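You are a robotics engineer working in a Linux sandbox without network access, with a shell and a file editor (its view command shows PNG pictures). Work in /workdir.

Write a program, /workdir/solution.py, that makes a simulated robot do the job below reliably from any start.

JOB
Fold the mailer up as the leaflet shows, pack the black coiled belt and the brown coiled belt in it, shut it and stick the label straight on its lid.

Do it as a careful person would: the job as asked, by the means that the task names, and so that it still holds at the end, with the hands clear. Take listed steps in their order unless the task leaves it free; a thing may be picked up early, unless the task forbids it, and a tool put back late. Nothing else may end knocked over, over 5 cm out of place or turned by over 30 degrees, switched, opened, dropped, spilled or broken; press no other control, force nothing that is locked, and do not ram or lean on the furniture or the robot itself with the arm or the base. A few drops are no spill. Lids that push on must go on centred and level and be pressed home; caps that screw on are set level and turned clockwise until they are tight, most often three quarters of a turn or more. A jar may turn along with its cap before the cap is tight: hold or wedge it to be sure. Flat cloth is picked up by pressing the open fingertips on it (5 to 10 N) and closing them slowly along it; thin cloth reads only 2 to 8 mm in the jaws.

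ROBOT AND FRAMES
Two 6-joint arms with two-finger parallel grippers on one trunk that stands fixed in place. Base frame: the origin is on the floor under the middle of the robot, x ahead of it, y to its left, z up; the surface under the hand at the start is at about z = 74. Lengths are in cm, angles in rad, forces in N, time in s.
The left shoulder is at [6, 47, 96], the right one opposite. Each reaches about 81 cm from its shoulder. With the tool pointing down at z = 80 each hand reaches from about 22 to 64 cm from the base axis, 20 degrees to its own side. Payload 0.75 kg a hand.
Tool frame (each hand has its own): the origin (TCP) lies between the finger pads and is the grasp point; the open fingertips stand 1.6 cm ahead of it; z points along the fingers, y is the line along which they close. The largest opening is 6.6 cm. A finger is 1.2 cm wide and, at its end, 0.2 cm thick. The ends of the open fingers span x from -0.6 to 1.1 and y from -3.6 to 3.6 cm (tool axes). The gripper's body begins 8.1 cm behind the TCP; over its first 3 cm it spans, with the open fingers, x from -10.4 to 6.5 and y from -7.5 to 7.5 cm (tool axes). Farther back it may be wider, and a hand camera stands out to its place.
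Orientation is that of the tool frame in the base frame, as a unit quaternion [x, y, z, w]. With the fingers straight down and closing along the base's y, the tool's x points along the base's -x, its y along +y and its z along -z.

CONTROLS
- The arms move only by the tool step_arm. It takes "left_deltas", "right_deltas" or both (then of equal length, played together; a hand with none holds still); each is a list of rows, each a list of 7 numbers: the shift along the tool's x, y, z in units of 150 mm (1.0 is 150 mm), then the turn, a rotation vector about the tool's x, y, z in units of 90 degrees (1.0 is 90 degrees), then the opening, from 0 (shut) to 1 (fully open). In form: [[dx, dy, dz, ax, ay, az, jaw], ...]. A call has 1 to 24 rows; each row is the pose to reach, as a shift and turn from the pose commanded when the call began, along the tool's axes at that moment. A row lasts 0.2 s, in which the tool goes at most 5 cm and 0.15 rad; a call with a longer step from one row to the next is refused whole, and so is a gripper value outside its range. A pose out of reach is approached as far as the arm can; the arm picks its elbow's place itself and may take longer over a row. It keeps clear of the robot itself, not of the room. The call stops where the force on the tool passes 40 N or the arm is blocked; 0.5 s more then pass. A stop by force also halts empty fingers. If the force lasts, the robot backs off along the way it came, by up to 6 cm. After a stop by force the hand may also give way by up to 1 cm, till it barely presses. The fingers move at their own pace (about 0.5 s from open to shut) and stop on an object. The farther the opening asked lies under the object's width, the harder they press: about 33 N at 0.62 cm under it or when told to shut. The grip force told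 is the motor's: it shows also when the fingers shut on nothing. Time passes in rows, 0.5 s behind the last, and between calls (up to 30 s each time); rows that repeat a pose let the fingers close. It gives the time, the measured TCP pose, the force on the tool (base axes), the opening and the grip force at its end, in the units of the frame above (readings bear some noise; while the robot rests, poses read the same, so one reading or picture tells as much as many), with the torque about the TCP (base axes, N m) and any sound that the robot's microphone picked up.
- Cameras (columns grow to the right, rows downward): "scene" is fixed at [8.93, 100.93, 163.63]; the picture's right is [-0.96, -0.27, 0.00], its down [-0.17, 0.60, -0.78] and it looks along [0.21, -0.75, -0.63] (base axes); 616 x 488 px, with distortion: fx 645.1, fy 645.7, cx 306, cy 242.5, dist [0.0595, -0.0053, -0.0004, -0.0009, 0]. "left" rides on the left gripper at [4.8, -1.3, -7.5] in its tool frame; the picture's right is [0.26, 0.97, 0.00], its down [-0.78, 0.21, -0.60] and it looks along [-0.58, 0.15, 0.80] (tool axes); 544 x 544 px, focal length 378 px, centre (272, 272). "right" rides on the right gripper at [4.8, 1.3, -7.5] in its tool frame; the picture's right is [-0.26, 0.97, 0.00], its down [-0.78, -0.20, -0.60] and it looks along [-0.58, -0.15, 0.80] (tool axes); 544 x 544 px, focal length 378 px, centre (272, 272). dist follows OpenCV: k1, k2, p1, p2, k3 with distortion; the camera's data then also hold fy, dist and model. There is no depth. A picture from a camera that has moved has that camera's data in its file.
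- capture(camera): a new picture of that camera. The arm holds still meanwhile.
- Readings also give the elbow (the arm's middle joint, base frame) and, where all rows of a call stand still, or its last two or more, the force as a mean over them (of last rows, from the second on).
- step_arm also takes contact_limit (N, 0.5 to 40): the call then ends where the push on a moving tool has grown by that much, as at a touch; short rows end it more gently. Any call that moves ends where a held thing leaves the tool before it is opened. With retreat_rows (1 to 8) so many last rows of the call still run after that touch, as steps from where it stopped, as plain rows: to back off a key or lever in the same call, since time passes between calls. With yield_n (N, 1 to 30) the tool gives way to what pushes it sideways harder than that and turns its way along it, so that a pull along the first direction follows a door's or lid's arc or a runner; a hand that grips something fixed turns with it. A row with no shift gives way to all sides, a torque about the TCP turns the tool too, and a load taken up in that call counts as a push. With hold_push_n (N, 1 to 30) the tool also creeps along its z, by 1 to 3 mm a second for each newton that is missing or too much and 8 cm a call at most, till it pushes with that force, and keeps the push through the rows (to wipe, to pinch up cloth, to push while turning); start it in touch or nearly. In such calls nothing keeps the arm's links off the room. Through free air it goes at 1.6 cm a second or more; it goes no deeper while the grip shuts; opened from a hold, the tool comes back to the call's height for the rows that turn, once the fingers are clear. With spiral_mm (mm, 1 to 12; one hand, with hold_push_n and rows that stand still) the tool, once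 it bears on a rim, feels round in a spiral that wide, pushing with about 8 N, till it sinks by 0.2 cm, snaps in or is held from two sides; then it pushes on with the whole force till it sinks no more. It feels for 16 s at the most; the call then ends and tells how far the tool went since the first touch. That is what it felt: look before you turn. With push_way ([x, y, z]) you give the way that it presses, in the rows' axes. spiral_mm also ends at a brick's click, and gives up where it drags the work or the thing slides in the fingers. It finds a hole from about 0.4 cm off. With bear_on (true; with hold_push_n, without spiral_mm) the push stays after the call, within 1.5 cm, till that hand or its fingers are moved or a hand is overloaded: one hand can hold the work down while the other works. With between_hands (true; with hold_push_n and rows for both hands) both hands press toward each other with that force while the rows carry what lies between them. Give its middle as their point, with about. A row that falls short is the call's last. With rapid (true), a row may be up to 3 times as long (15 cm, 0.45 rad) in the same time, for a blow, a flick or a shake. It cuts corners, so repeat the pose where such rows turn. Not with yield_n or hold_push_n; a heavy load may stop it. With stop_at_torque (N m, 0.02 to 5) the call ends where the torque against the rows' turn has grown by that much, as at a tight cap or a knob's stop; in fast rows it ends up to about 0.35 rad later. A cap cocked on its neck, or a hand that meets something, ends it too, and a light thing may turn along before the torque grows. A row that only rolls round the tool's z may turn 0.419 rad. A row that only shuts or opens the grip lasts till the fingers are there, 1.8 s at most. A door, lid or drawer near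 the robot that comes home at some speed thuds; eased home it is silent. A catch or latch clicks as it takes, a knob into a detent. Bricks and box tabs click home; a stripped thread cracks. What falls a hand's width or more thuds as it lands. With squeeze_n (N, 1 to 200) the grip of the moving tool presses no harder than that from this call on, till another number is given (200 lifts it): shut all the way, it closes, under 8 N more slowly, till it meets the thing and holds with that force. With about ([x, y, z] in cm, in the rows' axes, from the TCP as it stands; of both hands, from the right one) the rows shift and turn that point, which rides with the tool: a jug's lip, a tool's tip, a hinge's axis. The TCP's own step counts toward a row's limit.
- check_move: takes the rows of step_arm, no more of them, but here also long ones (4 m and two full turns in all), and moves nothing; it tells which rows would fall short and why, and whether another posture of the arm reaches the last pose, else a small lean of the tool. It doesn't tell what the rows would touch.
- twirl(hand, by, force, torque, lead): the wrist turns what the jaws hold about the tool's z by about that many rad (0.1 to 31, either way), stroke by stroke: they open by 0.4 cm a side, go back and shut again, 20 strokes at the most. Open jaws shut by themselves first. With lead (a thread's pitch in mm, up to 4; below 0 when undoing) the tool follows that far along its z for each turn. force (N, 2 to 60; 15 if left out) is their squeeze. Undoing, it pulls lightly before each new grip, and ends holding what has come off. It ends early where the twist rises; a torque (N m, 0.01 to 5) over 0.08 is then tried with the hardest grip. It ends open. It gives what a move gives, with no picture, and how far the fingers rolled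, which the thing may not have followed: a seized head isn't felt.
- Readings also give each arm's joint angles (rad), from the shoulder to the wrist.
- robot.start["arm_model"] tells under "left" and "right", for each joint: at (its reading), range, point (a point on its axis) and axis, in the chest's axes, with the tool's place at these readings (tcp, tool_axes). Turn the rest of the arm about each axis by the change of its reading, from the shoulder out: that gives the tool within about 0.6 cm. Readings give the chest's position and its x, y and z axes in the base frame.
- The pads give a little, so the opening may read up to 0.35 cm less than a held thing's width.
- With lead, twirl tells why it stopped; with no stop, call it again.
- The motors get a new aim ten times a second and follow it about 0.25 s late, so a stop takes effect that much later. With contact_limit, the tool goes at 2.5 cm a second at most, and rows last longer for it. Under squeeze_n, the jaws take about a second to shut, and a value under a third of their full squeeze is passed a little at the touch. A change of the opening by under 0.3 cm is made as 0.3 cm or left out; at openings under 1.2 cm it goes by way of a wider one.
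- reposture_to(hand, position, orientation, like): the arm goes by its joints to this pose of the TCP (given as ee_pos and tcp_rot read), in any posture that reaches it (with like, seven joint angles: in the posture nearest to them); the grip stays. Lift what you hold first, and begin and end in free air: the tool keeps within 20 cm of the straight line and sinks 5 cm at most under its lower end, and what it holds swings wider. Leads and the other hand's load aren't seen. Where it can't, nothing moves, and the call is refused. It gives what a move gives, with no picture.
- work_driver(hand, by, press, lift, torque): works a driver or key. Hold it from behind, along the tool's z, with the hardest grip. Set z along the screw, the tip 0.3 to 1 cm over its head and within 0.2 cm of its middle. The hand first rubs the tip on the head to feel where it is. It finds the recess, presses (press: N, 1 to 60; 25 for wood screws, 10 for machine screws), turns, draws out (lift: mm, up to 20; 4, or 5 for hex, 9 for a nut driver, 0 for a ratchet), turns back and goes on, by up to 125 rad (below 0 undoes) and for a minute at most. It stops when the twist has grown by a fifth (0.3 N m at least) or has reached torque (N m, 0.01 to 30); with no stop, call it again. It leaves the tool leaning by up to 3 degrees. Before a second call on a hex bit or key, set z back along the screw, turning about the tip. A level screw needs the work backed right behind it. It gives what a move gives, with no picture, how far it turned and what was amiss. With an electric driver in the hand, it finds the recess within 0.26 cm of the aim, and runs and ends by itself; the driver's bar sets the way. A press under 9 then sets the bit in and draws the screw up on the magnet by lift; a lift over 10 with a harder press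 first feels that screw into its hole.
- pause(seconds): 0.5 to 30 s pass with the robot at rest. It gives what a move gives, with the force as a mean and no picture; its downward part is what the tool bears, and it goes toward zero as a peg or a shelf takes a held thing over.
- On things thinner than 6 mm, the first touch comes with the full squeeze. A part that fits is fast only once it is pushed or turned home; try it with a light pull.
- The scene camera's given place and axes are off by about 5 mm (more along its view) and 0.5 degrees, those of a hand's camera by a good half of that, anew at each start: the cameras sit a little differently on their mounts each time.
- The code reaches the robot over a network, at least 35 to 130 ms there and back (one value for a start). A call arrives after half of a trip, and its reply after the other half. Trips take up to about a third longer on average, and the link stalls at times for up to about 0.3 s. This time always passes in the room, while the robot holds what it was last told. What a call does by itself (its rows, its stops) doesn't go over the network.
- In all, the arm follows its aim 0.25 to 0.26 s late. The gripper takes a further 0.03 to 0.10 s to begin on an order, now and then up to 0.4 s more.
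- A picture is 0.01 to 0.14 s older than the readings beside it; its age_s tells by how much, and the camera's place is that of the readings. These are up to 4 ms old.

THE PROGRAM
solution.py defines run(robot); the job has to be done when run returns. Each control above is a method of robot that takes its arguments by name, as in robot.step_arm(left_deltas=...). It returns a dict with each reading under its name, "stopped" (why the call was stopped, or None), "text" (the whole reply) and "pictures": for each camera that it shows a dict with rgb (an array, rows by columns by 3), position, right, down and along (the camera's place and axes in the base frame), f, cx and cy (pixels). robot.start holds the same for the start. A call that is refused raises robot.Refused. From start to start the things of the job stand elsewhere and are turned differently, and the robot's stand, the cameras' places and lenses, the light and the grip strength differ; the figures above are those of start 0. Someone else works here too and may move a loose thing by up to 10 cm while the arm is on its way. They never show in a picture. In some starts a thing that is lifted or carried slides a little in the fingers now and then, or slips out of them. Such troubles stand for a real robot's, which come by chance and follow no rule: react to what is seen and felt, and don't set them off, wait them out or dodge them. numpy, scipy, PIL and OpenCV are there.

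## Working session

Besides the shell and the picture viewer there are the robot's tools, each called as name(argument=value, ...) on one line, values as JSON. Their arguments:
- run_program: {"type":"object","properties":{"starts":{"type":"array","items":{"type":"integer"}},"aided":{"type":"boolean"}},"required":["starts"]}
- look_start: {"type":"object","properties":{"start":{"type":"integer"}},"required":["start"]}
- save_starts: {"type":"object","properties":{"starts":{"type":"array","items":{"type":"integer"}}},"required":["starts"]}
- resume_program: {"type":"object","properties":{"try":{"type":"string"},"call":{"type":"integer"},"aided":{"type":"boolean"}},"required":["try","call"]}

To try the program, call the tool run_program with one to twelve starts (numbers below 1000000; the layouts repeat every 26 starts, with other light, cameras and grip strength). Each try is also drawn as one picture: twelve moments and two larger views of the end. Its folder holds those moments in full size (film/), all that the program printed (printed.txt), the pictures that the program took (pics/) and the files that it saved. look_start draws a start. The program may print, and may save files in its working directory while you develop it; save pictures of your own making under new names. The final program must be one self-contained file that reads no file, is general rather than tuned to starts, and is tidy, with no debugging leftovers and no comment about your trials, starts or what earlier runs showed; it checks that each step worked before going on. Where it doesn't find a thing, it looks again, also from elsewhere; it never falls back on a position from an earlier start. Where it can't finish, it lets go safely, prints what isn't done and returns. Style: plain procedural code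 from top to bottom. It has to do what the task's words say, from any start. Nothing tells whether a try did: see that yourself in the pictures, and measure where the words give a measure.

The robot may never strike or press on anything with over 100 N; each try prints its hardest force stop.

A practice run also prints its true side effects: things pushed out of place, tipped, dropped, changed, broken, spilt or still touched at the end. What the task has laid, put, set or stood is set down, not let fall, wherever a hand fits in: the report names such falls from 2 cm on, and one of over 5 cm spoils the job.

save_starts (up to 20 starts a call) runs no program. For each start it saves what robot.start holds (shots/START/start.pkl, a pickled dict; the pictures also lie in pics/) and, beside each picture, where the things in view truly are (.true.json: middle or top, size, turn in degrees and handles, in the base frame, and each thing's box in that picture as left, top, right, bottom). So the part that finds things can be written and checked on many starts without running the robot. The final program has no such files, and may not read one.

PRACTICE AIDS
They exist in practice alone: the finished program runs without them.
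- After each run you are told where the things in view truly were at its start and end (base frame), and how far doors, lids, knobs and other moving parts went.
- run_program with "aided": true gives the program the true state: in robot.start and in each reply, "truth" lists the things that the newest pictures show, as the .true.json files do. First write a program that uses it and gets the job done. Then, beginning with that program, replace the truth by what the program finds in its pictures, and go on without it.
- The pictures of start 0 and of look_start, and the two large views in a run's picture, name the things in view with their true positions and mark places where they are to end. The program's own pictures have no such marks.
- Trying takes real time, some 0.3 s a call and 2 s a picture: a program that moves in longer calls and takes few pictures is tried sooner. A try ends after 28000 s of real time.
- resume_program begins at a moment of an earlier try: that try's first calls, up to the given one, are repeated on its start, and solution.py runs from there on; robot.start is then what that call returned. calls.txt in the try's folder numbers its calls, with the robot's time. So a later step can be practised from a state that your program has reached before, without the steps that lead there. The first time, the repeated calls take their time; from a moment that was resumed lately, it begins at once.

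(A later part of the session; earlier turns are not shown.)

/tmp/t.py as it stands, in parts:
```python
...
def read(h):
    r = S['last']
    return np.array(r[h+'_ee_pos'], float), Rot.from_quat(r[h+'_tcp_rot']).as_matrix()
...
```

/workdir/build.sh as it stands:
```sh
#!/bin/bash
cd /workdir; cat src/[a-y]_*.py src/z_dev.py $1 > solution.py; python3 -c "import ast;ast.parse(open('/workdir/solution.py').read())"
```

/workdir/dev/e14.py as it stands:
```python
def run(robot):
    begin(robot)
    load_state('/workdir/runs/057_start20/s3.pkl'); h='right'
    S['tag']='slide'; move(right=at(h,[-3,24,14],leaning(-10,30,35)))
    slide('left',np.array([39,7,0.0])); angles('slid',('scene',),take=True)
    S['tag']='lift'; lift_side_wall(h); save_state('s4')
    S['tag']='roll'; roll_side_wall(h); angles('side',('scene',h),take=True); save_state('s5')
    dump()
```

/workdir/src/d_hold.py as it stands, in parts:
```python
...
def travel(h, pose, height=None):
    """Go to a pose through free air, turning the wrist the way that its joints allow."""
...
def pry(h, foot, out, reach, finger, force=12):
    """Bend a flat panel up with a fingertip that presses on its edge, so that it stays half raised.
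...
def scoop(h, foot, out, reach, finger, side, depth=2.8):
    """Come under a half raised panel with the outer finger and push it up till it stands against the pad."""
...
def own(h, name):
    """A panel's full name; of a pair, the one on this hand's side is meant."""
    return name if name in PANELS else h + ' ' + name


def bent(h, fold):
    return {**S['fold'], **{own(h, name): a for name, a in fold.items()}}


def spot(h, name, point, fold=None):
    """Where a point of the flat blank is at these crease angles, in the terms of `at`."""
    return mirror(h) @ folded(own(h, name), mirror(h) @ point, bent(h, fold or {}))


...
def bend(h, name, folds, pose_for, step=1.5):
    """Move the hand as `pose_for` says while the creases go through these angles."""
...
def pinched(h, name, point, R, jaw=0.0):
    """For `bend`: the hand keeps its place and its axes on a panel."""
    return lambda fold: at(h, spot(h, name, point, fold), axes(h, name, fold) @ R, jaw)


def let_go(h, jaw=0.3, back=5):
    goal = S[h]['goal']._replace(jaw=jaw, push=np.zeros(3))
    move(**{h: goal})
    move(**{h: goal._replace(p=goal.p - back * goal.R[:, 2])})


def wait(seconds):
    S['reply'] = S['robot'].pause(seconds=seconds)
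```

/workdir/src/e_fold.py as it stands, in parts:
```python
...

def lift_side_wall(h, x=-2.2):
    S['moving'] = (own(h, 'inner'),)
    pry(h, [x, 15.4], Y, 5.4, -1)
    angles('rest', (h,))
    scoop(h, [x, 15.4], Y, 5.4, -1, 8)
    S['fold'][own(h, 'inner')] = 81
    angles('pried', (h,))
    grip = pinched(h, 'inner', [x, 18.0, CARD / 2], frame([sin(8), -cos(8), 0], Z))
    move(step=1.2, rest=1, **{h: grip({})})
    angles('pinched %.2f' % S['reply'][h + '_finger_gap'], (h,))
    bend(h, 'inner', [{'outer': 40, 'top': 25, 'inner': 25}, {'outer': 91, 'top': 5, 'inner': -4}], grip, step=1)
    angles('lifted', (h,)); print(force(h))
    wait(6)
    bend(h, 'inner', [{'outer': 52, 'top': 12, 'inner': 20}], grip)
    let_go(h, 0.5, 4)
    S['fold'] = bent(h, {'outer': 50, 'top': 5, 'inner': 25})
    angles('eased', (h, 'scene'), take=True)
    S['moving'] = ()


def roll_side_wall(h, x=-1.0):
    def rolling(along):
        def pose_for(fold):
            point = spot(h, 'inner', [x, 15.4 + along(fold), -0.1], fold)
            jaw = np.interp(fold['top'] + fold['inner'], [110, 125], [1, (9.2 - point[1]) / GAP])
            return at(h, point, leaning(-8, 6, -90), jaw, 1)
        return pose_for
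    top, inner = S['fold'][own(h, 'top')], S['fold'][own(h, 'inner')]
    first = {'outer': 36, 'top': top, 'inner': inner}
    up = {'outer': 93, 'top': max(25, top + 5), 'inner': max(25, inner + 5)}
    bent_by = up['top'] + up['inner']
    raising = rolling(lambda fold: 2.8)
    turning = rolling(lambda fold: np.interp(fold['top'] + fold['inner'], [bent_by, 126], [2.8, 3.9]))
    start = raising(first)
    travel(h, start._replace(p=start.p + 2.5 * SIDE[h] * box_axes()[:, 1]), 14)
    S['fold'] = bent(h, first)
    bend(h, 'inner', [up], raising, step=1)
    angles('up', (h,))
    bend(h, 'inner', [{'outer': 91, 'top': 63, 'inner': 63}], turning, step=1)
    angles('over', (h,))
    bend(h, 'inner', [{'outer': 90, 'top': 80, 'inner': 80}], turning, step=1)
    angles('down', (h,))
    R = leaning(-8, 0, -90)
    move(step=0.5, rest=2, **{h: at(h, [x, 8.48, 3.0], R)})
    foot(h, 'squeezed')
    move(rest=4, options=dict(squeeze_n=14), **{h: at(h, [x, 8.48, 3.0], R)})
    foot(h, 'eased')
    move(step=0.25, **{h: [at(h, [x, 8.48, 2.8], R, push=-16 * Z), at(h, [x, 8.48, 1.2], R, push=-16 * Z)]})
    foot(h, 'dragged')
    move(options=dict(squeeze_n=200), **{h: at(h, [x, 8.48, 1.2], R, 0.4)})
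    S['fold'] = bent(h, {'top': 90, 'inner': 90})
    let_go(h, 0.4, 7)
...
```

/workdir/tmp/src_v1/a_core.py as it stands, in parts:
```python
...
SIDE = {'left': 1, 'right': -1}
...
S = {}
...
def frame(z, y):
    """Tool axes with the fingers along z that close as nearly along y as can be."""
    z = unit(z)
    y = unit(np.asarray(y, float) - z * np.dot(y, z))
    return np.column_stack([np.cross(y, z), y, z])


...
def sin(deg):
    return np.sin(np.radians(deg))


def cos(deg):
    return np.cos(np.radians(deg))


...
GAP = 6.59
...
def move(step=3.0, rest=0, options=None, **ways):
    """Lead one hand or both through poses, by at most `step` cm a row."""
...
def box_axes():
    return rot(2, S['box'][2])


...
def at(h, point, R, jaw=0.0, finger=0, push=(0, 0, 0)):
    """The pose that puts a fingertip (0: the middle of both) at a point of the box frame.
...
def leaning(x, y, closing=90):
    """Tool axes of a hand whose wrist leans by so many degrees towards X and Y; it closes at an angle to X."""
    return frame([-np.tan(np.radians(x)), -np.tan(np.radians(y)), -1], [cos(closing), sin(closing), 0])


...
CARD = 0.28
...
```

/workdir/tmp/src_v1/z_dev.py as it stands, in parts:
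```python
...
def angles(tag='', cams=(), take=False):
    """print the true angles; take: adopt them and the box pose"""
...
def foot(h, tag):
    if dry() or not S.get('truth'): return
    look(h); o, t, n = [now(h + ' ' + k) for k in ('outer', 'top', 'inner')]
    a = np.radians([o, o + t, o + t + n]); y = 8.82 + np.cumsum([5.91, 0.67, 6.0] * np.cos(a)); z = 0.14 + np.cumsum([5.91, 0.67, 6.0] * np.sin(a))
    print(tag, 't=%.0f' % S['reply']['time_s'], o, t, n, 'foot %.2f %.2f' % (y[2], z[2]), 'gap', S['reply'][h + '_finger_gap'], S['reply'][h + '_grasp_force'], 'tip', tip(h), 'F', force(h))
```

resume_program(try="057_start20", call=265, aided=true)

```text
start 20: the program ran to its end; ended at 568 s after 49 calls; force stops 0; side effects: pk box left side is still touched; pk box left inner is still touched; picture: runs/060_start20/film.png
truly, at the start (base frame, cm): mailer middle [33.8, 1.6, 74.1], turned -84.0 degrees; coiled belt middle [61.7, 25.5, 74.9], turned -159.0 degrees; mailer inside top [34.2, 1.7, 74.3], turned -84.0 degrees; coiled belt middle [31.9, 36.9, 74.9], turned 130.0 degrees; label middle [37.5, -29.2, 81.5], turned -101.0 degrees; mailer left inner wall middle [32.0, 19.8, 74.1], turned to -0.0 degrees (shut 90.0, open 0.0); mailer left wall top middle [32.3, 16.6, 74.1], turned to -0.0 degrees (shut 90.0, open 0.0); mailer left back ear middle [40.7, 13.1, 74.1], turned to 0.0 degrees (shut 90.0, open 0.0); mailer left outer wall middle [32.6, 13.4, 74.1], turned to -0.0 degrees (shut 90.0, open 0.0); coiled belt middle [48.4, 30.8, 74.9], turned -130.0 degrees; mailer left lid wing middle [48.8, 13.0, 74.1], turned to 0.0 degrees (shut 90.0, open 0.0); mailer right front ear middle [26.9, -9.9, 74.1], turned to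 -0.0 degrees (shut 90.0, open 0.0); mailer left front ear middle [24.8, 11.5, 74.1], turned to -0.0 degrees (shut 90.0, open 0.0); mailer right outer wall middle [35.0, -10.1, 74.1], turned to -0.0 degrees (shut 90.0, open 0.0); mailer right wall top middle [35.3, -13.4, 74.1], turned to -0.0 degrees (shut 90.0, open 0.0); mailer front wall middle [25.8, 0.8, 74.1], turned to 0.0 degrees (shut 90.0, open 0.0)
truly, at the end (base frame, cm): mailer middle [39.3, 7.3, 74.1], turned -89.0 degrees; coiled belt middle [61.7, 25.5, 74.9], turned -159.0 degrees; mailer inside top [39.7, 7.3, 74.3], turned -89.0 degrees; label middle [37.5, -29.2, 81.5], turned -101.0 degrees; mailer left wall top middle [39.3, 15.8, 80.1], turned to 82.9 degrees (shut 90.0, open 0.0); mailer left inner wall middle [39.3, 15.5, 77.3], turned to 97.6 degrees (shut 90.0, open 0.0); mailer left outer wall middle [39.2, 16.2, 77.1], turned to 89.7 degrees (shut 90.0, open 0.0); mailer left front ear middle [36.3, 15.8, 77.0], turned to 89.5 degrees (shut 90.0, open 0.0); mailer right inner wall middle [39.5, -2.6, 80.6], turned to 73.1 degrees (shut 90.0, open 0.0); mailer right wall top middle [39.5, -5.2, 79.1], turned to 32.5 degrees (shut 90.0, open 0.0); mailer right front ear middle [36.5, -1.4, 77.0], turned to 85.5 degrees (shut 90.0, open 0.0); mailer right outer wall middle [39.5, -3.4, 76.5], turned to 51.8 degrees (shut 90.0, open 0.0); mailer right lid wing middle [44.9, -2.5, 85.1], turned to 0.1 degrees (shut 90.0, open 0.0); mailer left lid wing middle [44.6, 17.2, 85.1], turned to 1.4 degrees (shut 90.0, open 0.0); mailer front wall middle [34.1, 7.3, 77.1], turned to 89.0 degrees (shut 90.0, open 0.0); mailer back wall middle [44.5, 7.4, 77.1], turned to 89.0 degrees (shut 90.0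, open 0.0)
truly, parts that move: mailer left inner wall turns from 90 (shut) to 0 (open) degrees: -0 at the start, -0 to 97.7 on the way, 97.6 at the end; mailer left wall top turns from 90 (shut) to 0 (open) degrees: -0 at the start, -0 to 83.3 on the way, 82.9 at the end; mailer left back ear turns from 90 (shut) to 0 (open) degrees: 0 at the start, 0 to 0 on the way, 0 at the end; mailer left outer wall turns from 90 (shut) to 0 (open) degrees: -0 at the start, -0 to 90.4 on the way, 89.7 at the end; mailer left lid wing turns from 90 (shut) to 0 (open) degrees: 0 at the start, 0 to 1.4 on the way, 1.4 at the end; mailer right front ear turns from 90 (shut) to 0 (open) degrees: -0 at the start, -0 to 90 on the way, 85.5 at the end; mailer left front ear turns from 90 (shut) to 0 (open) degrees: -0 at the start, -0 to 90 on the way, 89.5 at the end; mailer right outer wall turns from 90 (shut) to 0 (open) degrees: -0 at the start, -0.1 to 90.6 on the way, 51.8 at the end
slid t=502 (-0.1 -0.0 0.1 y0 t0) front=89 back=89 lid=-1 lfe=90 lw=1 lo=90 lt=83 li=98 rfe=82
   pry in 0.11 [-2.32 20.91  0.06] 10:-0.13 21:-0.12 30:-0.03 44:0.05 53:0.08 68:0.09 82:0.17 
rest t=526 (0.3 0.2 0.1 y0 t0) front=89 back=89 lid=-1 lfe=90 lw=1 lo=90 lt=83 li=98 rfe=82 rbe=87 ri=41
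pried t=531 (0.3 0.1 0.1 y0 t0) front=89 back=89 lfe=90 lw=1 lo=90 lt=83 li=98 rfe=82 rbe=87 ro=4 rt=6 ri=63
pinched 0.17 t=532 (0.2 0.1 0.1 y0 t0) front=89 back=89 lid=-1 lfe=90 lw=1 lo=90 lt=83 li=98 rfe=82 rbe=87 ro=2 rt=5 ri=74
lifted t=535 (0.2 -0.1 0.2 y0 t0) front=89 back=89 lfe=90 lw=1 lo=90 lt=83 li=98 rfe=89 rbe=89 ro=89 rt=-3 ri=7
[-5.95 10.42  0.2 ]
eased t=547 (0.2 -0.1 0.1 y0 t0) front=89 back=89 lid=-1 lfe=90 lw=1 lo=90 lt=83 li=98 rfe=85 ri=30
STATE s4 at time 546.8
up t=553 (0.0 0.0 0.1 y0 t0) front=89 back=89 lfe=90 lw=1 lo=90 lt=83 li=98 rfe=90 rbe=90 ro=90 rt=8 ri=56
over t=555 (0.0 0.0 0.1 y0 t0) front=89 back=89 lfe=90 lw=1 lo=90 lt=83 li=98 rfe=90 rbe=90 ro=90 rt=12 ri=111
down t=557 (0.0 0.0 0.1 y0 t0) front=89 lfe=90 lw=1 lo=90 lt=83 li=98 rfe=90 rbe=90 ro=90 rt=10 ri=141
squeezed t=560 90.6 53.5 124.6 foot 8.08 0.44 gap 0.87 31.6 tip [-0.98  8.59  3.07] F [-4.72  8.23  0.3 ]
eased t=562 90.5 58.7 120.8 foot 8.19 0.39 gap 0.84 14.2 tip [-0.94  8.62  3.06] F [-5.24  9.73 -0.1 ]
dragged t=564 90.4 60.6 119.0 foot 8.19 0.37 gap 0.91 13.5 tip [-1.07  8.73  0.79] F [-0.51  0.89 14.5 ]
free t=568 51.8 32.5 73.2 foot 7.00 7.75 gap 2.66 0.1 tip [-2.08  8.6   7.97] F [ 0.3 -0.2 -3.8]
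side t=568 (-0.3 -0.4 0.1 y0 t0) front=89 back=89 lfe=90 lw=1 lo=90 lt=83 li=98 rfe=86 rbe=88 ro=52 rt=32 ri=73
STATE s5 at time 567.8
```

```bash
cd /workdir && python3 - <<'EOF'
s=open('src/e_fold.py').read()
i=s.index("def lift_side_wall("); j=s.index("    R = leaning(-8, 0, -90)\n    move(step=0.5, rest=2")
s=s[:i]+'''def lift_side_wall(h, x=-2.2):
    S['moving'] = (own(h, 'inner'), own(h, 'top'))
    pry(h, [x, 15.4], Y, 5.4, -1)
    scoop(h, [x, 15.4], Y, 5.4, -1, 8)
    S['fold'][own(h, 'inner')] = 81
    R = frame([sin(8), -cos(8), 0], Z)
    grip = pinched(h, 'inner', [x, 18.0, CARD / 2], R)
    move(step=1.2, rest=1, **{h: grip({})})
    print('pinched', S['reply'][h + '_finger_gap'])
    bend(h, 'inner', [{'outer': 40, 'top': 5, 'inner': 40}, {'outer': 80, 'top': 0, 'inner': 0}], grip, step=1)
    foot(h, 'lifted')
    deep = pinched(h, 'inner', [x, 14.6, CARD / 2], R)
    move(step=0.7, **{h: [grip({})._replace(jaw=0.14), deep({})._replace(jaw=0.14)]})
    foot(h, 'slid')
    move(rest=3, **{h: deep({})})
    foot(h, 'deep')
    bend(h, 'inner', [{'outer': 45, 'top': 48}], deep, step=1)
    foot(h, 'half')
    bend(h, 'inner', [{'outer': 10, 'top': 88}], deep, step=1)
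    foot(h, 'low')
    wait(3)
    bend(h, 'inner', [{'outer': 91, 'top': -10}], deep, step=1)
    foot(h, 'high')
    wait(5)
    bend(h, 'inner', [{'outer': 55, 'top': 20}], deep)
    let_go(h, 0.6, 7)
    S['fold'] = bent(h, {'outer': 50, 'top': 15, 'inner': 24})
    angles('eased', (h, 'scene'), take=True)
    S['moving'] = ()


def roll_side_wall(h, x=-1.0):
    def rolling(fold):
        facing = fold['outer'] + fold['top'] + fold['inner']
        point = spot(h, 'inner', [x, 15.4 + np.interp(facing, [130, 170], [2.8, 3.9]), -0.1], fold)
        lean = np.interp(facing, [70, 130, 175, 245], [15, 33, 33, 0])
        jaw = min(np.interp(facing, [70, 130], [0.3, 1]), (9.1 - point[1]) / cos(lean) / GAP if facing > 160 else 1)
        return at(h, point, leaning(-8, lean, -90), jaw, 1)
    first = {'outer': 32, 'top': 12, 'inner': 20}
    start = rolling(first)
    travel(h, start._replace(p=start.p + 2.5 * SIDE[h] * box_axes()[:, 1]), 14)
    S['fold'] = bent(h, first)
    for fold in ({'outer': 91, 'top': 25, 'inner': 25}, {'outer': 91, 'top': 45, 'inner': 40}, {'outer': 91, 'top': 68, 'inner': 58}, {'outer': 90, 'top': 84, 'inner': 76}):
        bend(h, 'inner', [fold], rolling, step=1)
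        foot(h, 'roll')
'''+s[j:]
open('src/e_fold.py','w').write(s)
EOF
./build.sh dev/e14.py && python3 dev/dry.py runs/057_start20/s3.pkl | grep -v "left left" | cut -c1-170
```

```text
  !! BOX roll right right front ear 0.5 tool point [-0.88  1.6  -1.44] tcp [-1.53 -7.59  4.47] {'front': 89, 'back': 88, 'lid': -1, 'lfe': 89, 'lbe': 89, 'rfe': 82, 'rbe'
dry: calls 37 pics 0 time 76
```

resume_program(try="057_start20", call=265, aided=true)

```text
start 20: the program ran to its end; ended at 589 s after 59 calls; force stops 0; side effects: pk box left side is still touched; pk box left inner is still touched; picture: runs/061_start20/film.png
truly, at the start (base frame, cm): mailer middle [33.8, 1.6, 74.1], turned -84.0 degrees; coiled belt middle [61.7, 25.5, 74.9], turned -159.0 degrees; mailer inside top [34.2, 1.7, 74.3], turned -84.0 degrees; coiled belt middle [31.9, 36.9, 74.9], turned 130.0 degrees; label middle [37.5, -29.2, 81.5], turned -101.0 degrees; mailer left inner wall middle [32.0, 19.8, 74.1], turned to -0.0 degrees (shut 90.0, open 0.0); mailer left wall top middle [32.3, 16.6, 74.1], turned to -0.0 degrees (shut 90.0, open 0.0); mailer left back ear middle [40.7, 13.1, 74.1], turned to 0.0 degrees (shut 90.0, open 0.0); mailer left outer wall middle [32.6, 13.4, 74.1], turned to -0.0 degrees (shut 90.0, open 0.0); coiled belt middle [48.4, 30.8, 74.9], turned -130.0 degrees; mailer left lid wing middle [48.8, 13.0, 74.1], turned to 0.0 degrees (shut 90.0, open 0.0); mailer right front ear middle [26.9, -9.9, 74.1], turned to -0.0 degrees (shut 90.0, open 0.0); mailer left front ear middle [24.8, 11.5, 74.1], turned to -0.0 degrees (shut 90.0, open 0.0); mailer right outer wall middle [35.0, -10.1, 74.1], turned to -0.0 degrees (shut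 90.0, open 0.0); mailer right wall top middle [35.3, -13.4, 74.1], turned to -0.0 degrees (shut 90.0, open 0.0); mailer front wall middle [25.8, 0.8, 74.1], turned to 0.0 degrees (shut 90.0, open 0.0)
truly, at the end (base frame, cm): mailer middle [39.2, 7.1, 74.2], turned -90.0 degrees; coiled belt middle [61.7, 25.5, 74.9], turned -159.0 degrees; mailer inside top [39.6, 7.1, 74.3], turned -90.0 degrees; label middle [37.5, -29.2, 81.5], turned -101.0 degrees; mailer left wall top middle [39.1, 15.6, 80.1], turned to 82.8 degrees (shut 90.0, open 0.0); mailer left inner wall middle [39.1, 15.3, 77.3], turned to 97.6 degrees (shut 90.0, open 0.0); mailer left outer wall middle [39.1, 16.0, 77.1], turned to 89.6 degrees (shut 90.0, open 0.0); mailer left front ear middle [36.2, 15.6, 77.0], turned to 89.4 degrees (shut 90.0, open 0.0); mailer right inner wall middle [39.2, -2.9, 80.8], turned to 65.6 degrees (shut 90.0, open 0.0); mailer left back ear middle [42.1, 15.7, 77.0], turned to 89.4 degrees (shut 90.0, open 0.0); mailer right wall top middle [39.2, -5.4, 79.1], turned to 33.7 degrees (shut 90.0, open 0.0); mailer right front ear middle [36.2, -1.6, 77.0], turned to 85.1 degrees (shut 90.0, open 0.0); mailer right outer wall middle [39.2, -3.6, 76.5], turned to 51.4 degrees (shut 90.0, open 0.0); mailer right lid wing middle [44.7, -2.7, 85.1], turned to 0.1 degrees (shut 90.0, open 0.0); mailer left lid wing middle [44.6, 17.0, 85.1], turned to 1.4 degrees (shut 90.0, open 0.0); mailer front wall middle [33.9, 7.1, 77.1], turned to 88.5 degrees (shut 90.0, open 0.0)
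truly, parts that move: mailer left inner wall turns from 90 (shut) to 0 (open) degrees: -0 at the start, -0 to 97.8 on the way, 97.6 at the end; mailer left wall top turns from 90 (shut) to 0 (open) degrees: -0 at the start, -0 to 83.2 on the way, 82.8 at the end; mailer left back ear turns from 90 (shut) to 0 (open) degrees: 0 at the start, 0 to 89.8 on the way, 89.4 at the end; mailer left outer wall turns from 90 (shut) to 0 (open) degrees: -0 at the start, -0 to 90.4 on the way, 89.6 at the end; mailer left lid wing turns from 90 (shut) to 0 (open) degrees: 0 at the start, 0 to 1.4 on the way, 1.4 at the end; mailer right front ear turns from 90 (shut) to 0 (open) degrees: -0 at the start, -0 to 90.1 on the way, 85.1 at the end; mailer left front ear turns from 90 (shut) to 0 (open) degrees: -0 at the start, -0 to 90 on the way, 89.4 at the end; mailer right outer wall turns from 90 (shut) to 0 (open) degrees: -0 at the start, -0.1 to 90.5 on the way, 51.4 at the end
slid t=502 (-0.0 0.0 0.1 y0 t0) front=89 back=89 lid=-1 lfe=90 lw=1 lo=90 lt=83 li=98 rfe=82
   pry in 0.13 [-2.28 20.93  0.07] 10:-0.09 21:-0.08 29:-0.03 42:0.06 54:0.06 70:0.13 82:0.18 
pinched 0.17
lifted t=535 75.9 -2.8 6.9 foot 11.50 12.42 gap 0.17 32.9 tip [-2.14 10.85  9.1 ] F [-3.28  5.25  0.7 ]
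slid t=538 77.5 -0.8 16.1 foot 9.96 12.55 gap 0.95 1.3 tip [-1.97  9.92  5.97] F [-3.28  5.35  3.5 ]
deep t=544 82.3 -3.7 7.5 foot 10.15 12.64 gap 0.27 12.3 tip [-1.95  9.69  5.97] F [-3.8   6.85  2.3 ]
half t=547 50.7 31.2 17.6 foot 11.67 11.29 gap 0.34 14.6 tip [-2.18 12.74  4.82] F [-5.41  7.62  5.4 ]
low t=549 9.8 76.8 17.9 foot 13.18 7.62 gap 0.3 13.3 tip [-2.19 14.89  1.38] F [-6.45 10.01  4.5 ]
high t=555 90.4 -9.3 3.4 foot 9.46 12.68 gap 0.27 11.7 tip [-2.13  9.    6.24] F [-5.72  7.92  3.9 ]
eased t=566 (0.1 -0.3 0.1 y0 t0) front=89 back=89 lid=-1 lfe=90 lbe=90 lw=1 lo=90 lt=83 li=98 rfe=85 rt=12 ri=17
STATE s4 at time 566.2
roll t=572 87.2 21.2 35.8 foot 4.03 10.19 gap 6.44 0.1 tip [-0.7   8.9   7.12] F [-4.27  4.84  1.8 ]
roll t=574 90.2 32.7 48.8 foot 2.50 7.48 gap 5.64 0.1 tip [-0.73  6.88  5.88] F [-3.57  4.75  3.1 ]
roll t=577 89.0 52.3 70.6 foot 3.31 3.30 gap 4.37 0.2 tip [-0.87  6.78  3.95] F [-4.69  6.03  2.4 ]
roll t=579 88.2 63.0 95.3 foot 6.03 0.87 gap 2.43 0.8 tip [-0.93  7.78  2.86] F [ 3.16 -4.45  2.3 ]
squeezed t=581 90.1 66.4 113.5 foot 8.20 0.32 gap 0.86 15.4 tip [-1.07  8.52  2.92] F [  7.97 -11.99  -4.8 ]
eased t=582 90.1 66.2 113.7 foot 8.20 0.32 gap 0.86 14.9 tip [-1.07  8.53  2.95] F [  7.16 -11.2   -4.4 ]
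dragged t=585 90.1 68.2 111.8 foot 8.20 0.30 gap 0.89 16.2 tip [-1.08  8.61  1.53] F [-0.81  0.59 18.8 ]
free t=589 52.1 33.8 66.2 foot 7.20 8.28 gap 2.62 0.0 tip [-1.94  8.49  8.01] F [ 0.52 -1.19 -3.6 ]
side t=589 (-0.3 -0.4 0.2 y0 t0) front=88 lfe=89 lbe=89 lw=1 lo=90 lt=83 li=98 rfe=85 rbe=88 ro=51 rt=34 ri=66
STATE s5 at time 588.7
```

```bash
cd /workdir && for r in 048 049 050 051 052; do echo == $r; grep -E "righted|scooped|lifted|eased|^up|^over|^down|pry" runs/${r}_start20/printed.txt | cut -c1-140; done; sed -n 280,300p runs/061_start20/calls.txt | cut -c1-160
```

```text
== 048
released t=449 (-1.1 0.4 0.1 y-6 t0) front=73 lfe=75 lbe=85 lo=56 lt=12 li=68 rbe=1 rw=1
== 049
released t=456 (0.0 0.0 0.1 y0 t0) front=84 lfe=80 lbe=77 lo=46 lt=41 li=58 rbe=-1
== 050
up t=445 (-0.1 0.1 0.2 y0 t0) back=91 lfe=85 lbe=88 lo=71 lt=42 li=69 rfe=-10 rbe=-1
over t=447 (0.0 0.0 0.2 y0 t0) front=89 back=91 lfe=133 lbe=90 lw=-1 lo=90 lt=34 li=81 rbe=-1
down t=449 (0.2 -0.2 0.2 y0 t0) front=86 back=91 lfe=116 lbe=98 lw=-1 lo=91 lt=-3 li=121 rbe=-1
released t=456 (0.0 0.0 0.1 y0 t0) front=86 lfe=83 lbe=79 lw=-2 lo=51 lt=18 li=71 rbe=-1
== 051
   pry in 0.5 angle 30.5 r -0.71
scooped t=361 (0.0 -0.1 0.1 y0 t0) front=81 back=74 lfe=65 lbe=67 lo=12 lt=9 li=6 rfe=-10 rbe=-1
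lifted t=365 (0.0 -0.1 0.1 y0 t0) front=73 back=70 lfe=100 lbe=98 lo=93 lt=16 li=11 rfe=-10 rbe=-1
eased t=376 (0.0 -0.1 0.1 y0 t0) front=73 back=70 lfe=72 lo=50 lt=5 li=1 rfe=-10 rbe=-1
up t=421 (0.1 -0.4 0.2 y0 t0) back=91 lfe=91 lbe=90 lo=90 lt=32 li=18 rbe=-1
over t=423 (0.1 -0.3 0.2 y0 t0) front=74 back=91 lfe=88 lbe=89 lo=87 lt=66 li=59 rbe=-1
down t=425 (0.1 -0.3 0.2 y0 t0) front=74 back=91 lfe=89 lbe=89 lo=89 lt=58 li=97 rbe=-1
released t=432 (-0.1 -0.1 0.1 y0 t0) front=75 lfe=73 lbe=78 lo=49 lt=34 li=65 rbe=-1
== 052
righted t=338 (0.0 -0.1 0.1 y0 t0) front=93 back=70 lfe=84 lbe=86 rfe=-10 rbe=-1
righted t=351 (0.0 -0.1 0.1 y0 t0) front=86 back=93 lid=6 lbe=86 lw=7 rfe=-10 rbe=-1
   pry in 0.19 angle 41.7 r 0.1
scooped t=377 (0.2 -0.2 0.1 y-1 t0) front=86 back=82 lfe=84 lbe=86 lo=10 lt=6 li=14 rfe=-10 rbe=-1
lifted t=381 (0.2 -0.2 0.1 y-1 t0) front=85 lid=1 lfe=90 lbe=90 lw=2 lo=90 lt=15 li=23 rfe=-10 rbe=-1
eased t=392 (0.2 -0.2 0.1 y-1 t0) front=85 back=82 lw=2 lo=50 lt=4 li=10 rfe=-10 rbe=-1
up t=404 (0.2 -0.2 0.1 y-1 t0) front=84 lfe=95 lbe=93 lw=2 lo=91 lt=25 li=24 rfe=-10 rbe=-1
over t=406 (0.2 -0.2 0.1 y-1 t0) front=84 lfe=89 lbe=89 lw=2 lo=88 lt=86 li=36 rfe=-10 rbe=-1
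down t=408 (0.2 -0.2 0.1 y-1 t0) front=84 lfe=89 lbe=89 lo=89 lt=86 li=71 rfe=-10 rbe=-1
280 523.4 s pause
281 525.6 s step_arm
282 527.1 s step_arm
283 530.1 s step_arm
284 531.4 s step_arm
285 534.6 s step_arm
286 534.7 s capture
287 538.1 s step_arm
288 538.2 s capture
289 544.5 s step_arm
290 544.6 s capture
291 546.6 s step_arm
292 546.7 s capture
293 548.6 s step_arm
294 548.7 s capture
295 552.4 s pause
296 555.4 s step_arm
297 555.5 s capture
298 561.2 s pause
299 563.0 s step_arm
300 564.9 s step_arm
```

```bash
cd /workdir && ls && wc -l src/*.py dev/*.py && cat src/a_core.py
```

```text
build.sh
dev
pics
runs
shots
solution.py
src
start0
tmp
  307 src/a_core.py
  187 src/b_vision.py
   45 src/c_setup.py
  173 src/d_hold.py
  218 src/e_fold.py
  153 src/z_dev.py
   18 dev/aid.py
   58 dev/base0.py
   12 dev/crop.py
   63 dev/dry.py
   16 dev/e1.py
   23 dev/e10.py
   12 dev/e11.py
    9 dev/e12.py
   12 dev/e13.py
    8 dev/e14.py
   38 dev/e2.py
   20 dev/e3.py
   16 dev/e4.py
   17 dev/e5.py
   28 dev/e6.py
   16 dev/e7.py
    4 dev/e8.py
   28 dev/e9.py
   18 dev/fing.py
   38 dev/fing2.py
   71 dev/fit0.py
   22 dev/fit1.py
   26 dev/fit2.py
   35 dev/fit3.py
   10 dev/foot.py
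   15 dev/geo.py
   24 dev/kfit.py
   21 dev/kfit2.py
   19 dev/kfit3.py
   25 dev/kfit4.py
   23 dev/kin.py
    7 dev/mv.py
   28 dev/rect.py
   15 dev/s1.py
   29 dev/s2.py
   22 dev/search.py
   14 dev/sheet.py
   13 dev/tips.py
   28 dev/top.py
 1984 total
"""Fold a roll-end mailer, pack two coiled belts in it, shut it and label it.

Lengths are in cm.  The box frame has its origin on the table under the middle of the
mailer's floor, X towards the lid, Y to the left and Z up.
"""
from collections import namedtuple

import cv2
import numpy as np
from scipy.ndimage import map_coordinates
from scipy.optimize import least_squares
from scipy.spatial.transform import Rotation

HANDS = ('left', 'right')
SIDE = {'left': 1, 'right': -1}
OTHER = {'left': 'right', 'right': 'left'}
TABLE = 74.0
S = {}
# A hand's true place and axes, its opening, and the force that it is to exert (base frame).
Pose = namedtuple('Pose', 'p R jaw push', defaults=[np.zeros(3)])


class Trouble(Exception):
    """A step did not work out."""


# ---------------------------------------------------------------- geometry

def unit(v):
    v = np.asarray(v, float)
    return v / np.linalg.norm(v)


def rot(axis, a):
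    c, s = np.cos(a), np.sin(a)
    return np.array([[[1, 0, 0], [0, c, -s], [0, s, c]],
                     [[c, 0, s], [0, 1, 0], [-s, 0, c]],
                     [[c, -s, 0], [s, c, 0], [0, 0, 1]]][axis], float)


def turn(v):
    return cv2.Rodrigues(np.asarray(v, float))[0]


def turn_of(R):
    return Rotation.from_matrix(R).as_rotvec()


def frame(z, y):
    """Tool axes with the fingers along z that close as nearly along y as can be."""
    z = unit(z)
    y = unit(np.asarray(y, float) - z * np.dot(y, z))
    return np.column_stack([np.cross(y, z), y, z])


def wrap(a):
    return (a + np.pi) % (2 * np.pi) - np.pi


def sin(deg):
    return np.sin(np.radians(deg))


def cos(deg):
    return np.cos(np.radians(deg))


DOWN = frame([0, 0, -1], [0, 1, 0])

# ---------------------------------------------------------------- arm model

UPPER, FORE, WRIST, KINK = 30.594, 30.0, 19.97, 0.1974
STIFFNESS = 100 * np.array([95, 300, 300, 70, 80, 80.0])
GAP = 6.59
TIP_X, TIP_Z = 0.31, 1.65


def shoulder(h):
    return np.array([6.0, 47.0 * SIDE[h], 96.0])


def forward(h, q):
    """TCP and tool axes at these joint angles."""
    waist = rot(2, q[0])
    fore = waist @ rot(1, q[1] + q[2])
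    R = fore @ rot(2, q[3]) @ rot(1, q[4]) @ rot(2, q[5])
    upper = waist @ rot(1, q[1] + KINK)
    return shoulder(h) + UPPER * upper[:, 2] + FORE * fore[:, 2] + WRIST * R[:, 2], R


def inverse(h, p, R):
    """Joint angles for a pose, elbow up and wrist bent forward."""
    w = p - WRIST * R[:, 2] - shoulder(h)
    d = min(np.linalg.norm(w), UPPER + FORE - 1e-3)
    q0 = np.arctan2(w[1], w[0])
    q1 = (np.arctan2(np.hypot(w[0], w[1]), w[2]) - KINK
          - np.arccos((UPPER ** 2 + d * d - FORE ** 2) / (2 * UPPER * d)))
    q2 = np.pi + KINK - np.arccos((UPPER ** 2 + FORE ** 2 - d * d) / (2 * UPPER * FORE))
    E = (rot(2, q0) @ rot(1, q1 + q2)).T @ R
    return np.array([q0, q1, q2, np.arctan2(E[1, 2], E[0, 2]), np.arccos(np.clip(E[2, 2], -1, 1)),
                     np.arctan2(E[2, 1], -E[2, 0])])


def slack(h, p, R):
    """How far a pose lies inside what the arm does well; below 0 it lies outside."""
    q = inverse(h, p, R)
    reach = np.linalg.norm(p - WRIST * R[:, 2] - shoulder(h))
    return min((59.6 - reach) / 10, 1.15 - q[1], 2.95 - q[2], 2.6 - abs(q[3]), q[4] - 0.15,
               2.1 - q[4], 2.95 - abs(q[5]))


def joint_error(cal, q):
    """True joint angles minus their readings."""
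    e = cal[:6].copy()
    e[1] += cal[12] * (np.sin(q[1] + KINK) - 0.7)
    e[2] += cal[13] * (np.sin(q[1] + q[2]) - 0.9)
    return e


def read_pose(h):
    r = S['reply']
    return np.array(r[h + '_ee_pos'], float), Rotation.from_quat(r[h + '_tcp_rot']).as_matrix()


def read_joints(h):
    return inverse(h, *read_pose(h))


def true_pose(h):
    """Where the hand really is, by the calibrated model."""
    q = read_joints(h)
    return forward(h, q + joint_error(S[h]['cal'], q))


# ---------------------------------------------------------------- moving

def begin(robot):
    S.clear()
    S.update(robot=robot, reply=robot.start, fold={})
    for h in HANDS:
        S[h] = dict(cal=np.zeros(14), goal=Pose(None, None, min(1.0, robot.start[h + '_finger_gap'] / GAP)))
        resync(h)


def resync(h):
    """At the start and after a stop the robot aims at where the hand is."""
    arm = S[h]
    arm.update(sent=read_pose(h), q=read_joints(h), way=np.zeros(6), goal=Pose(*true_pose(h), arm['goal'].jaw))


def command_for(h, pose):
    """What to ask for so that the hand truly gets to a pose and pushes there, for all friction and sag."""
    arm = S[h]
    q = inverse(h, pose.p, pose.R)
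    q = q - joint_error(arm['cal'], q - arm['cal'][:6])
    if np.any(pose.push):
        ends = [p + TIP_Z * R[:, 2] for p, R in (forward(h, q + d) for d in 1e-4 * np.eye(7, 6))]
        q = q + (np.array(ends[:6]) - ends[6]) @ pose.push / 1e-4 / STIFFNESS
    arm['way'] = np.clip(arm['way'] + wrap(q - arm['q']) / 0.0015, -1, 1)
    arm['q'] = q
    load = np.sin(q[1] + KINK) + 0.6 * np.sin(q[1] + q[2])
    friction = np.array([2.7, 4.5 + 7 * load, 7.2, 2, 2.5, 2]) / 1000
    return forward(h, q + friction * arm['way'] - [0, (13 * load - 8.5) / 1000, 0, 0, 0, 0])


def between(a, b, t):
    return Pose(a.p + (b.p - a.p) * t, a.R @ turn(turn_of(a.R.T @ b.R) * t), a.jaw + (b.jaw - a.jaw) * t,
                a.push + (b.push - a.push) * t)


def rows_for(a, b, step):
    return max(1, int(np.ceil(max(np.linalg.norm(b.p - a.p) / step, abs(b.jaw - a.jaw) / 0.5,
                                  np.linalg.norm(b.push - a.push) / 6,
                                  np.linalg.norm(turn_of(a.R.T @ b.R)) / min(0.11, 0.1 * step)))))


def send(paths, **options):
    """Play equally long lists of poses, one a row.  Returns False if they were cut short."""
    commands = {h: [(*command_for(h, pose), pose.jaw) for pose in path] for h, path in paths.items()}
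    for h, path in paths.items():
        S[h]['goal'] = path[-1]
    for first in range(0, len(path), 24):
        rows = {}
        for h, poses in commands.items():
            p0, R0 = S[h]['sent']
            chunk = poses[first:first + 24]
            rows[h + '_deltas'] = [[*(R0.T @ (p - p0) / 15), *(turn_of(R0.T @ R) / (np.pi / 2)),
                                    float(np.clip(jaw, 0, 1))] for p, R, jaw in chunk]
            S[h]['sent'] = chunk[-1][:2]
        reply = S['reply'] = S['robot'].step_arm(**rows, **options)
        note(reply)
        if reply['stopped'] or any('out of reach' in key for key in reply):
            for h in paths:
                resync(h)
            return False
    return True


def move(step=3.0, rest=0, options=None, **ways):
    """Lead one hand or both through poses, by at most `step` cm a row."""
    ways = {h: way if isinstance(way, list) else [way] for h, way in ways.items()}
    legs = max(len(way) for way in ways.values())
    ways = {h: [S[h]['goal']] + way + [way[-1]] * (legs - len(way)) for h, way in ways.items()}
    paths = {h: [] for h in ways}
    for k in range(legs):
        n = max(rows_for(way[k], way[k + 1], step) for way in ways.values())
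        for h, way in ways.items():
            paths[h] += [between(way[k], way[k + 1], (i + 1) / n) for i in range(n)]
    for h, path in paths.items():
        path += [path[-1]] * rest
        check_path(h, path)
    return send(paths, **(options or {}))


# ---------------------------------------------------------------- the box frame

def box_axes():
    return rot(2, S['box'][2])


def to_base(point):
    return np.array([*S['box'][:2], TABLE]) + box_axes() @ np.asarray(point, float)


def to_box(point):
    return (np.asarray(point, float) - [*S['box'][:2], TABLE]) @ box_axes()


def tip_in_tool(jaw, finger):
    return np.array([TIP_X, finger * jaw * GAP / 2, TIP_Z])


def mirror(h):
    return np.diag([1.0, SIDE[h], 1.0])


def at(h, point, R, jaw=0.0, finger=0, push=(0, 0, 0)):
    """The pose that puts a fingertip (0: the middle of both) at a point of the box frame.

    All is given as for the left hand, and is mirrored for the right one.
    """
    M = mirror(h)
    R = box_axes() @ M @ R @ M
    return Pose(to_base(M @ point) - R @ tip_in_tool(jaw, SIDE[h] * finger), R, jaw, box_axes() @ M @ push)


def tip(h, finger=0):
    """Where a fingertip is now, in the terms of `at`."""
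    p, R = true_pose(h)
    return mirror(h) @ to_box(p + R @ tip_in_tool(S['reply'][h + '_finger_gap'] / GAP, SIDE[h] * finger))


def leaning(x, y, closing=90):
    """Tool axes of a hand whose wrist leans by so many degrees towards X and Y; it closes at an angle to X."""
    return frame([-np.tan(np.radians(x)), -np.tan(np.radians(y)), -1], [cos(closing), sin(closing), 0])


# ---------------------------------------------------------------- the mailer's panels

CARD = 0.28
X, Y, Z = np.eye(3)


def both_sides(half):
    return half + [(x, -y) for x, y in half[::-1]]


def panel_table():
    """For each panel: its parent, a point of its crease, the way it points when flat, and its outline."""
    ear = [(5.5, 8.48), (5.5, 12.7), (5.9, 13.05), (9.25, 13.05), (10.63, 10.7), (10.78, 8.48)]
    wing = [(11.25, 7.7), (11.65, 9.2), (12.25, 10.1), (13.0, 10.9), (14.1, 11.75), (15.4, 12.55), (18.4, 12.55),
            (20.05, 7.7)]
    tuck = [(20.97, 7.2), (24.2, 7.2), (25.0, 7.0), (25.6, 6.55), (26.0, 5.9), (26.1, 5.3)]
    table = {'floor': (None, 0, Z, both_sides([(-5.15, 8.82), (5.15, 8.82)])),
             'front': ('floor', 5.15, -X, both_sides([(-11.0, 1.05), (-11.0, 8.48), (-5.15, 8.48)])),
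             'back': ('floor', 5.15, X, both_sides([(5.15, 8.48), (11.06, 8.48)])),
             'lid': ('back', 11.06, X, both_sides([(11.06, 7.7), (20.97, 7.7)])),
             'tuck': ('lid', 20.97, X, both_sides(tuck))}
    for h, s in SIDE.items():
        for name, parent, crease, outline in (
                ('front ear', 'front', 8.48, [(-x, y) for x, y in ear]), ('back ear', 'back', 8.48, ear),
                ('wing', 'lid', 7.7, wing),
                ('outer', 'floor', 8.82, [(-5.25, 8.82), (-5.25, 14.73), (5.25, 14.73), (5.25, 8.82)]),
                ('top', h + ' outer', 14.73, [(-4.85, 14.73), (-4.85, 15.4), (4.85, 15.4), (4.85, 14.73)]),
                ('inner', h + ' top', 15.4, [(-4.85, 15.4), (-4.55, 20.8), (4.55, 20.8), (4.85, 15.4)])):
            table[h + ' ' + name] = (parent, crease, s * Y, [(x, s * y) for x, y in outline])
    return table


PANELS = panel_table()


def panel_pose(name, fold):
    """The turn and shift that take a panel from where it lay flat to where the creases' angles put it."""
    parent, crease, way, _ = PANELS[name]
    if parent is None:
        return np.eye(3), np.zeros(3)
    R, t = panel_pose(parent, fold)
    hinge, bend = crease * way + CARD / 2 * Z, turn(np.radians(fold.get(name, 0)) * np.cross(way, Z))
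    return R @ bend, R @ (hinge - bend @ hinge) + t


def folded(name, points, fold):
    R, t = panel_pose(name, fold)
    return np.asarray(points, float) @ R.T + t
```

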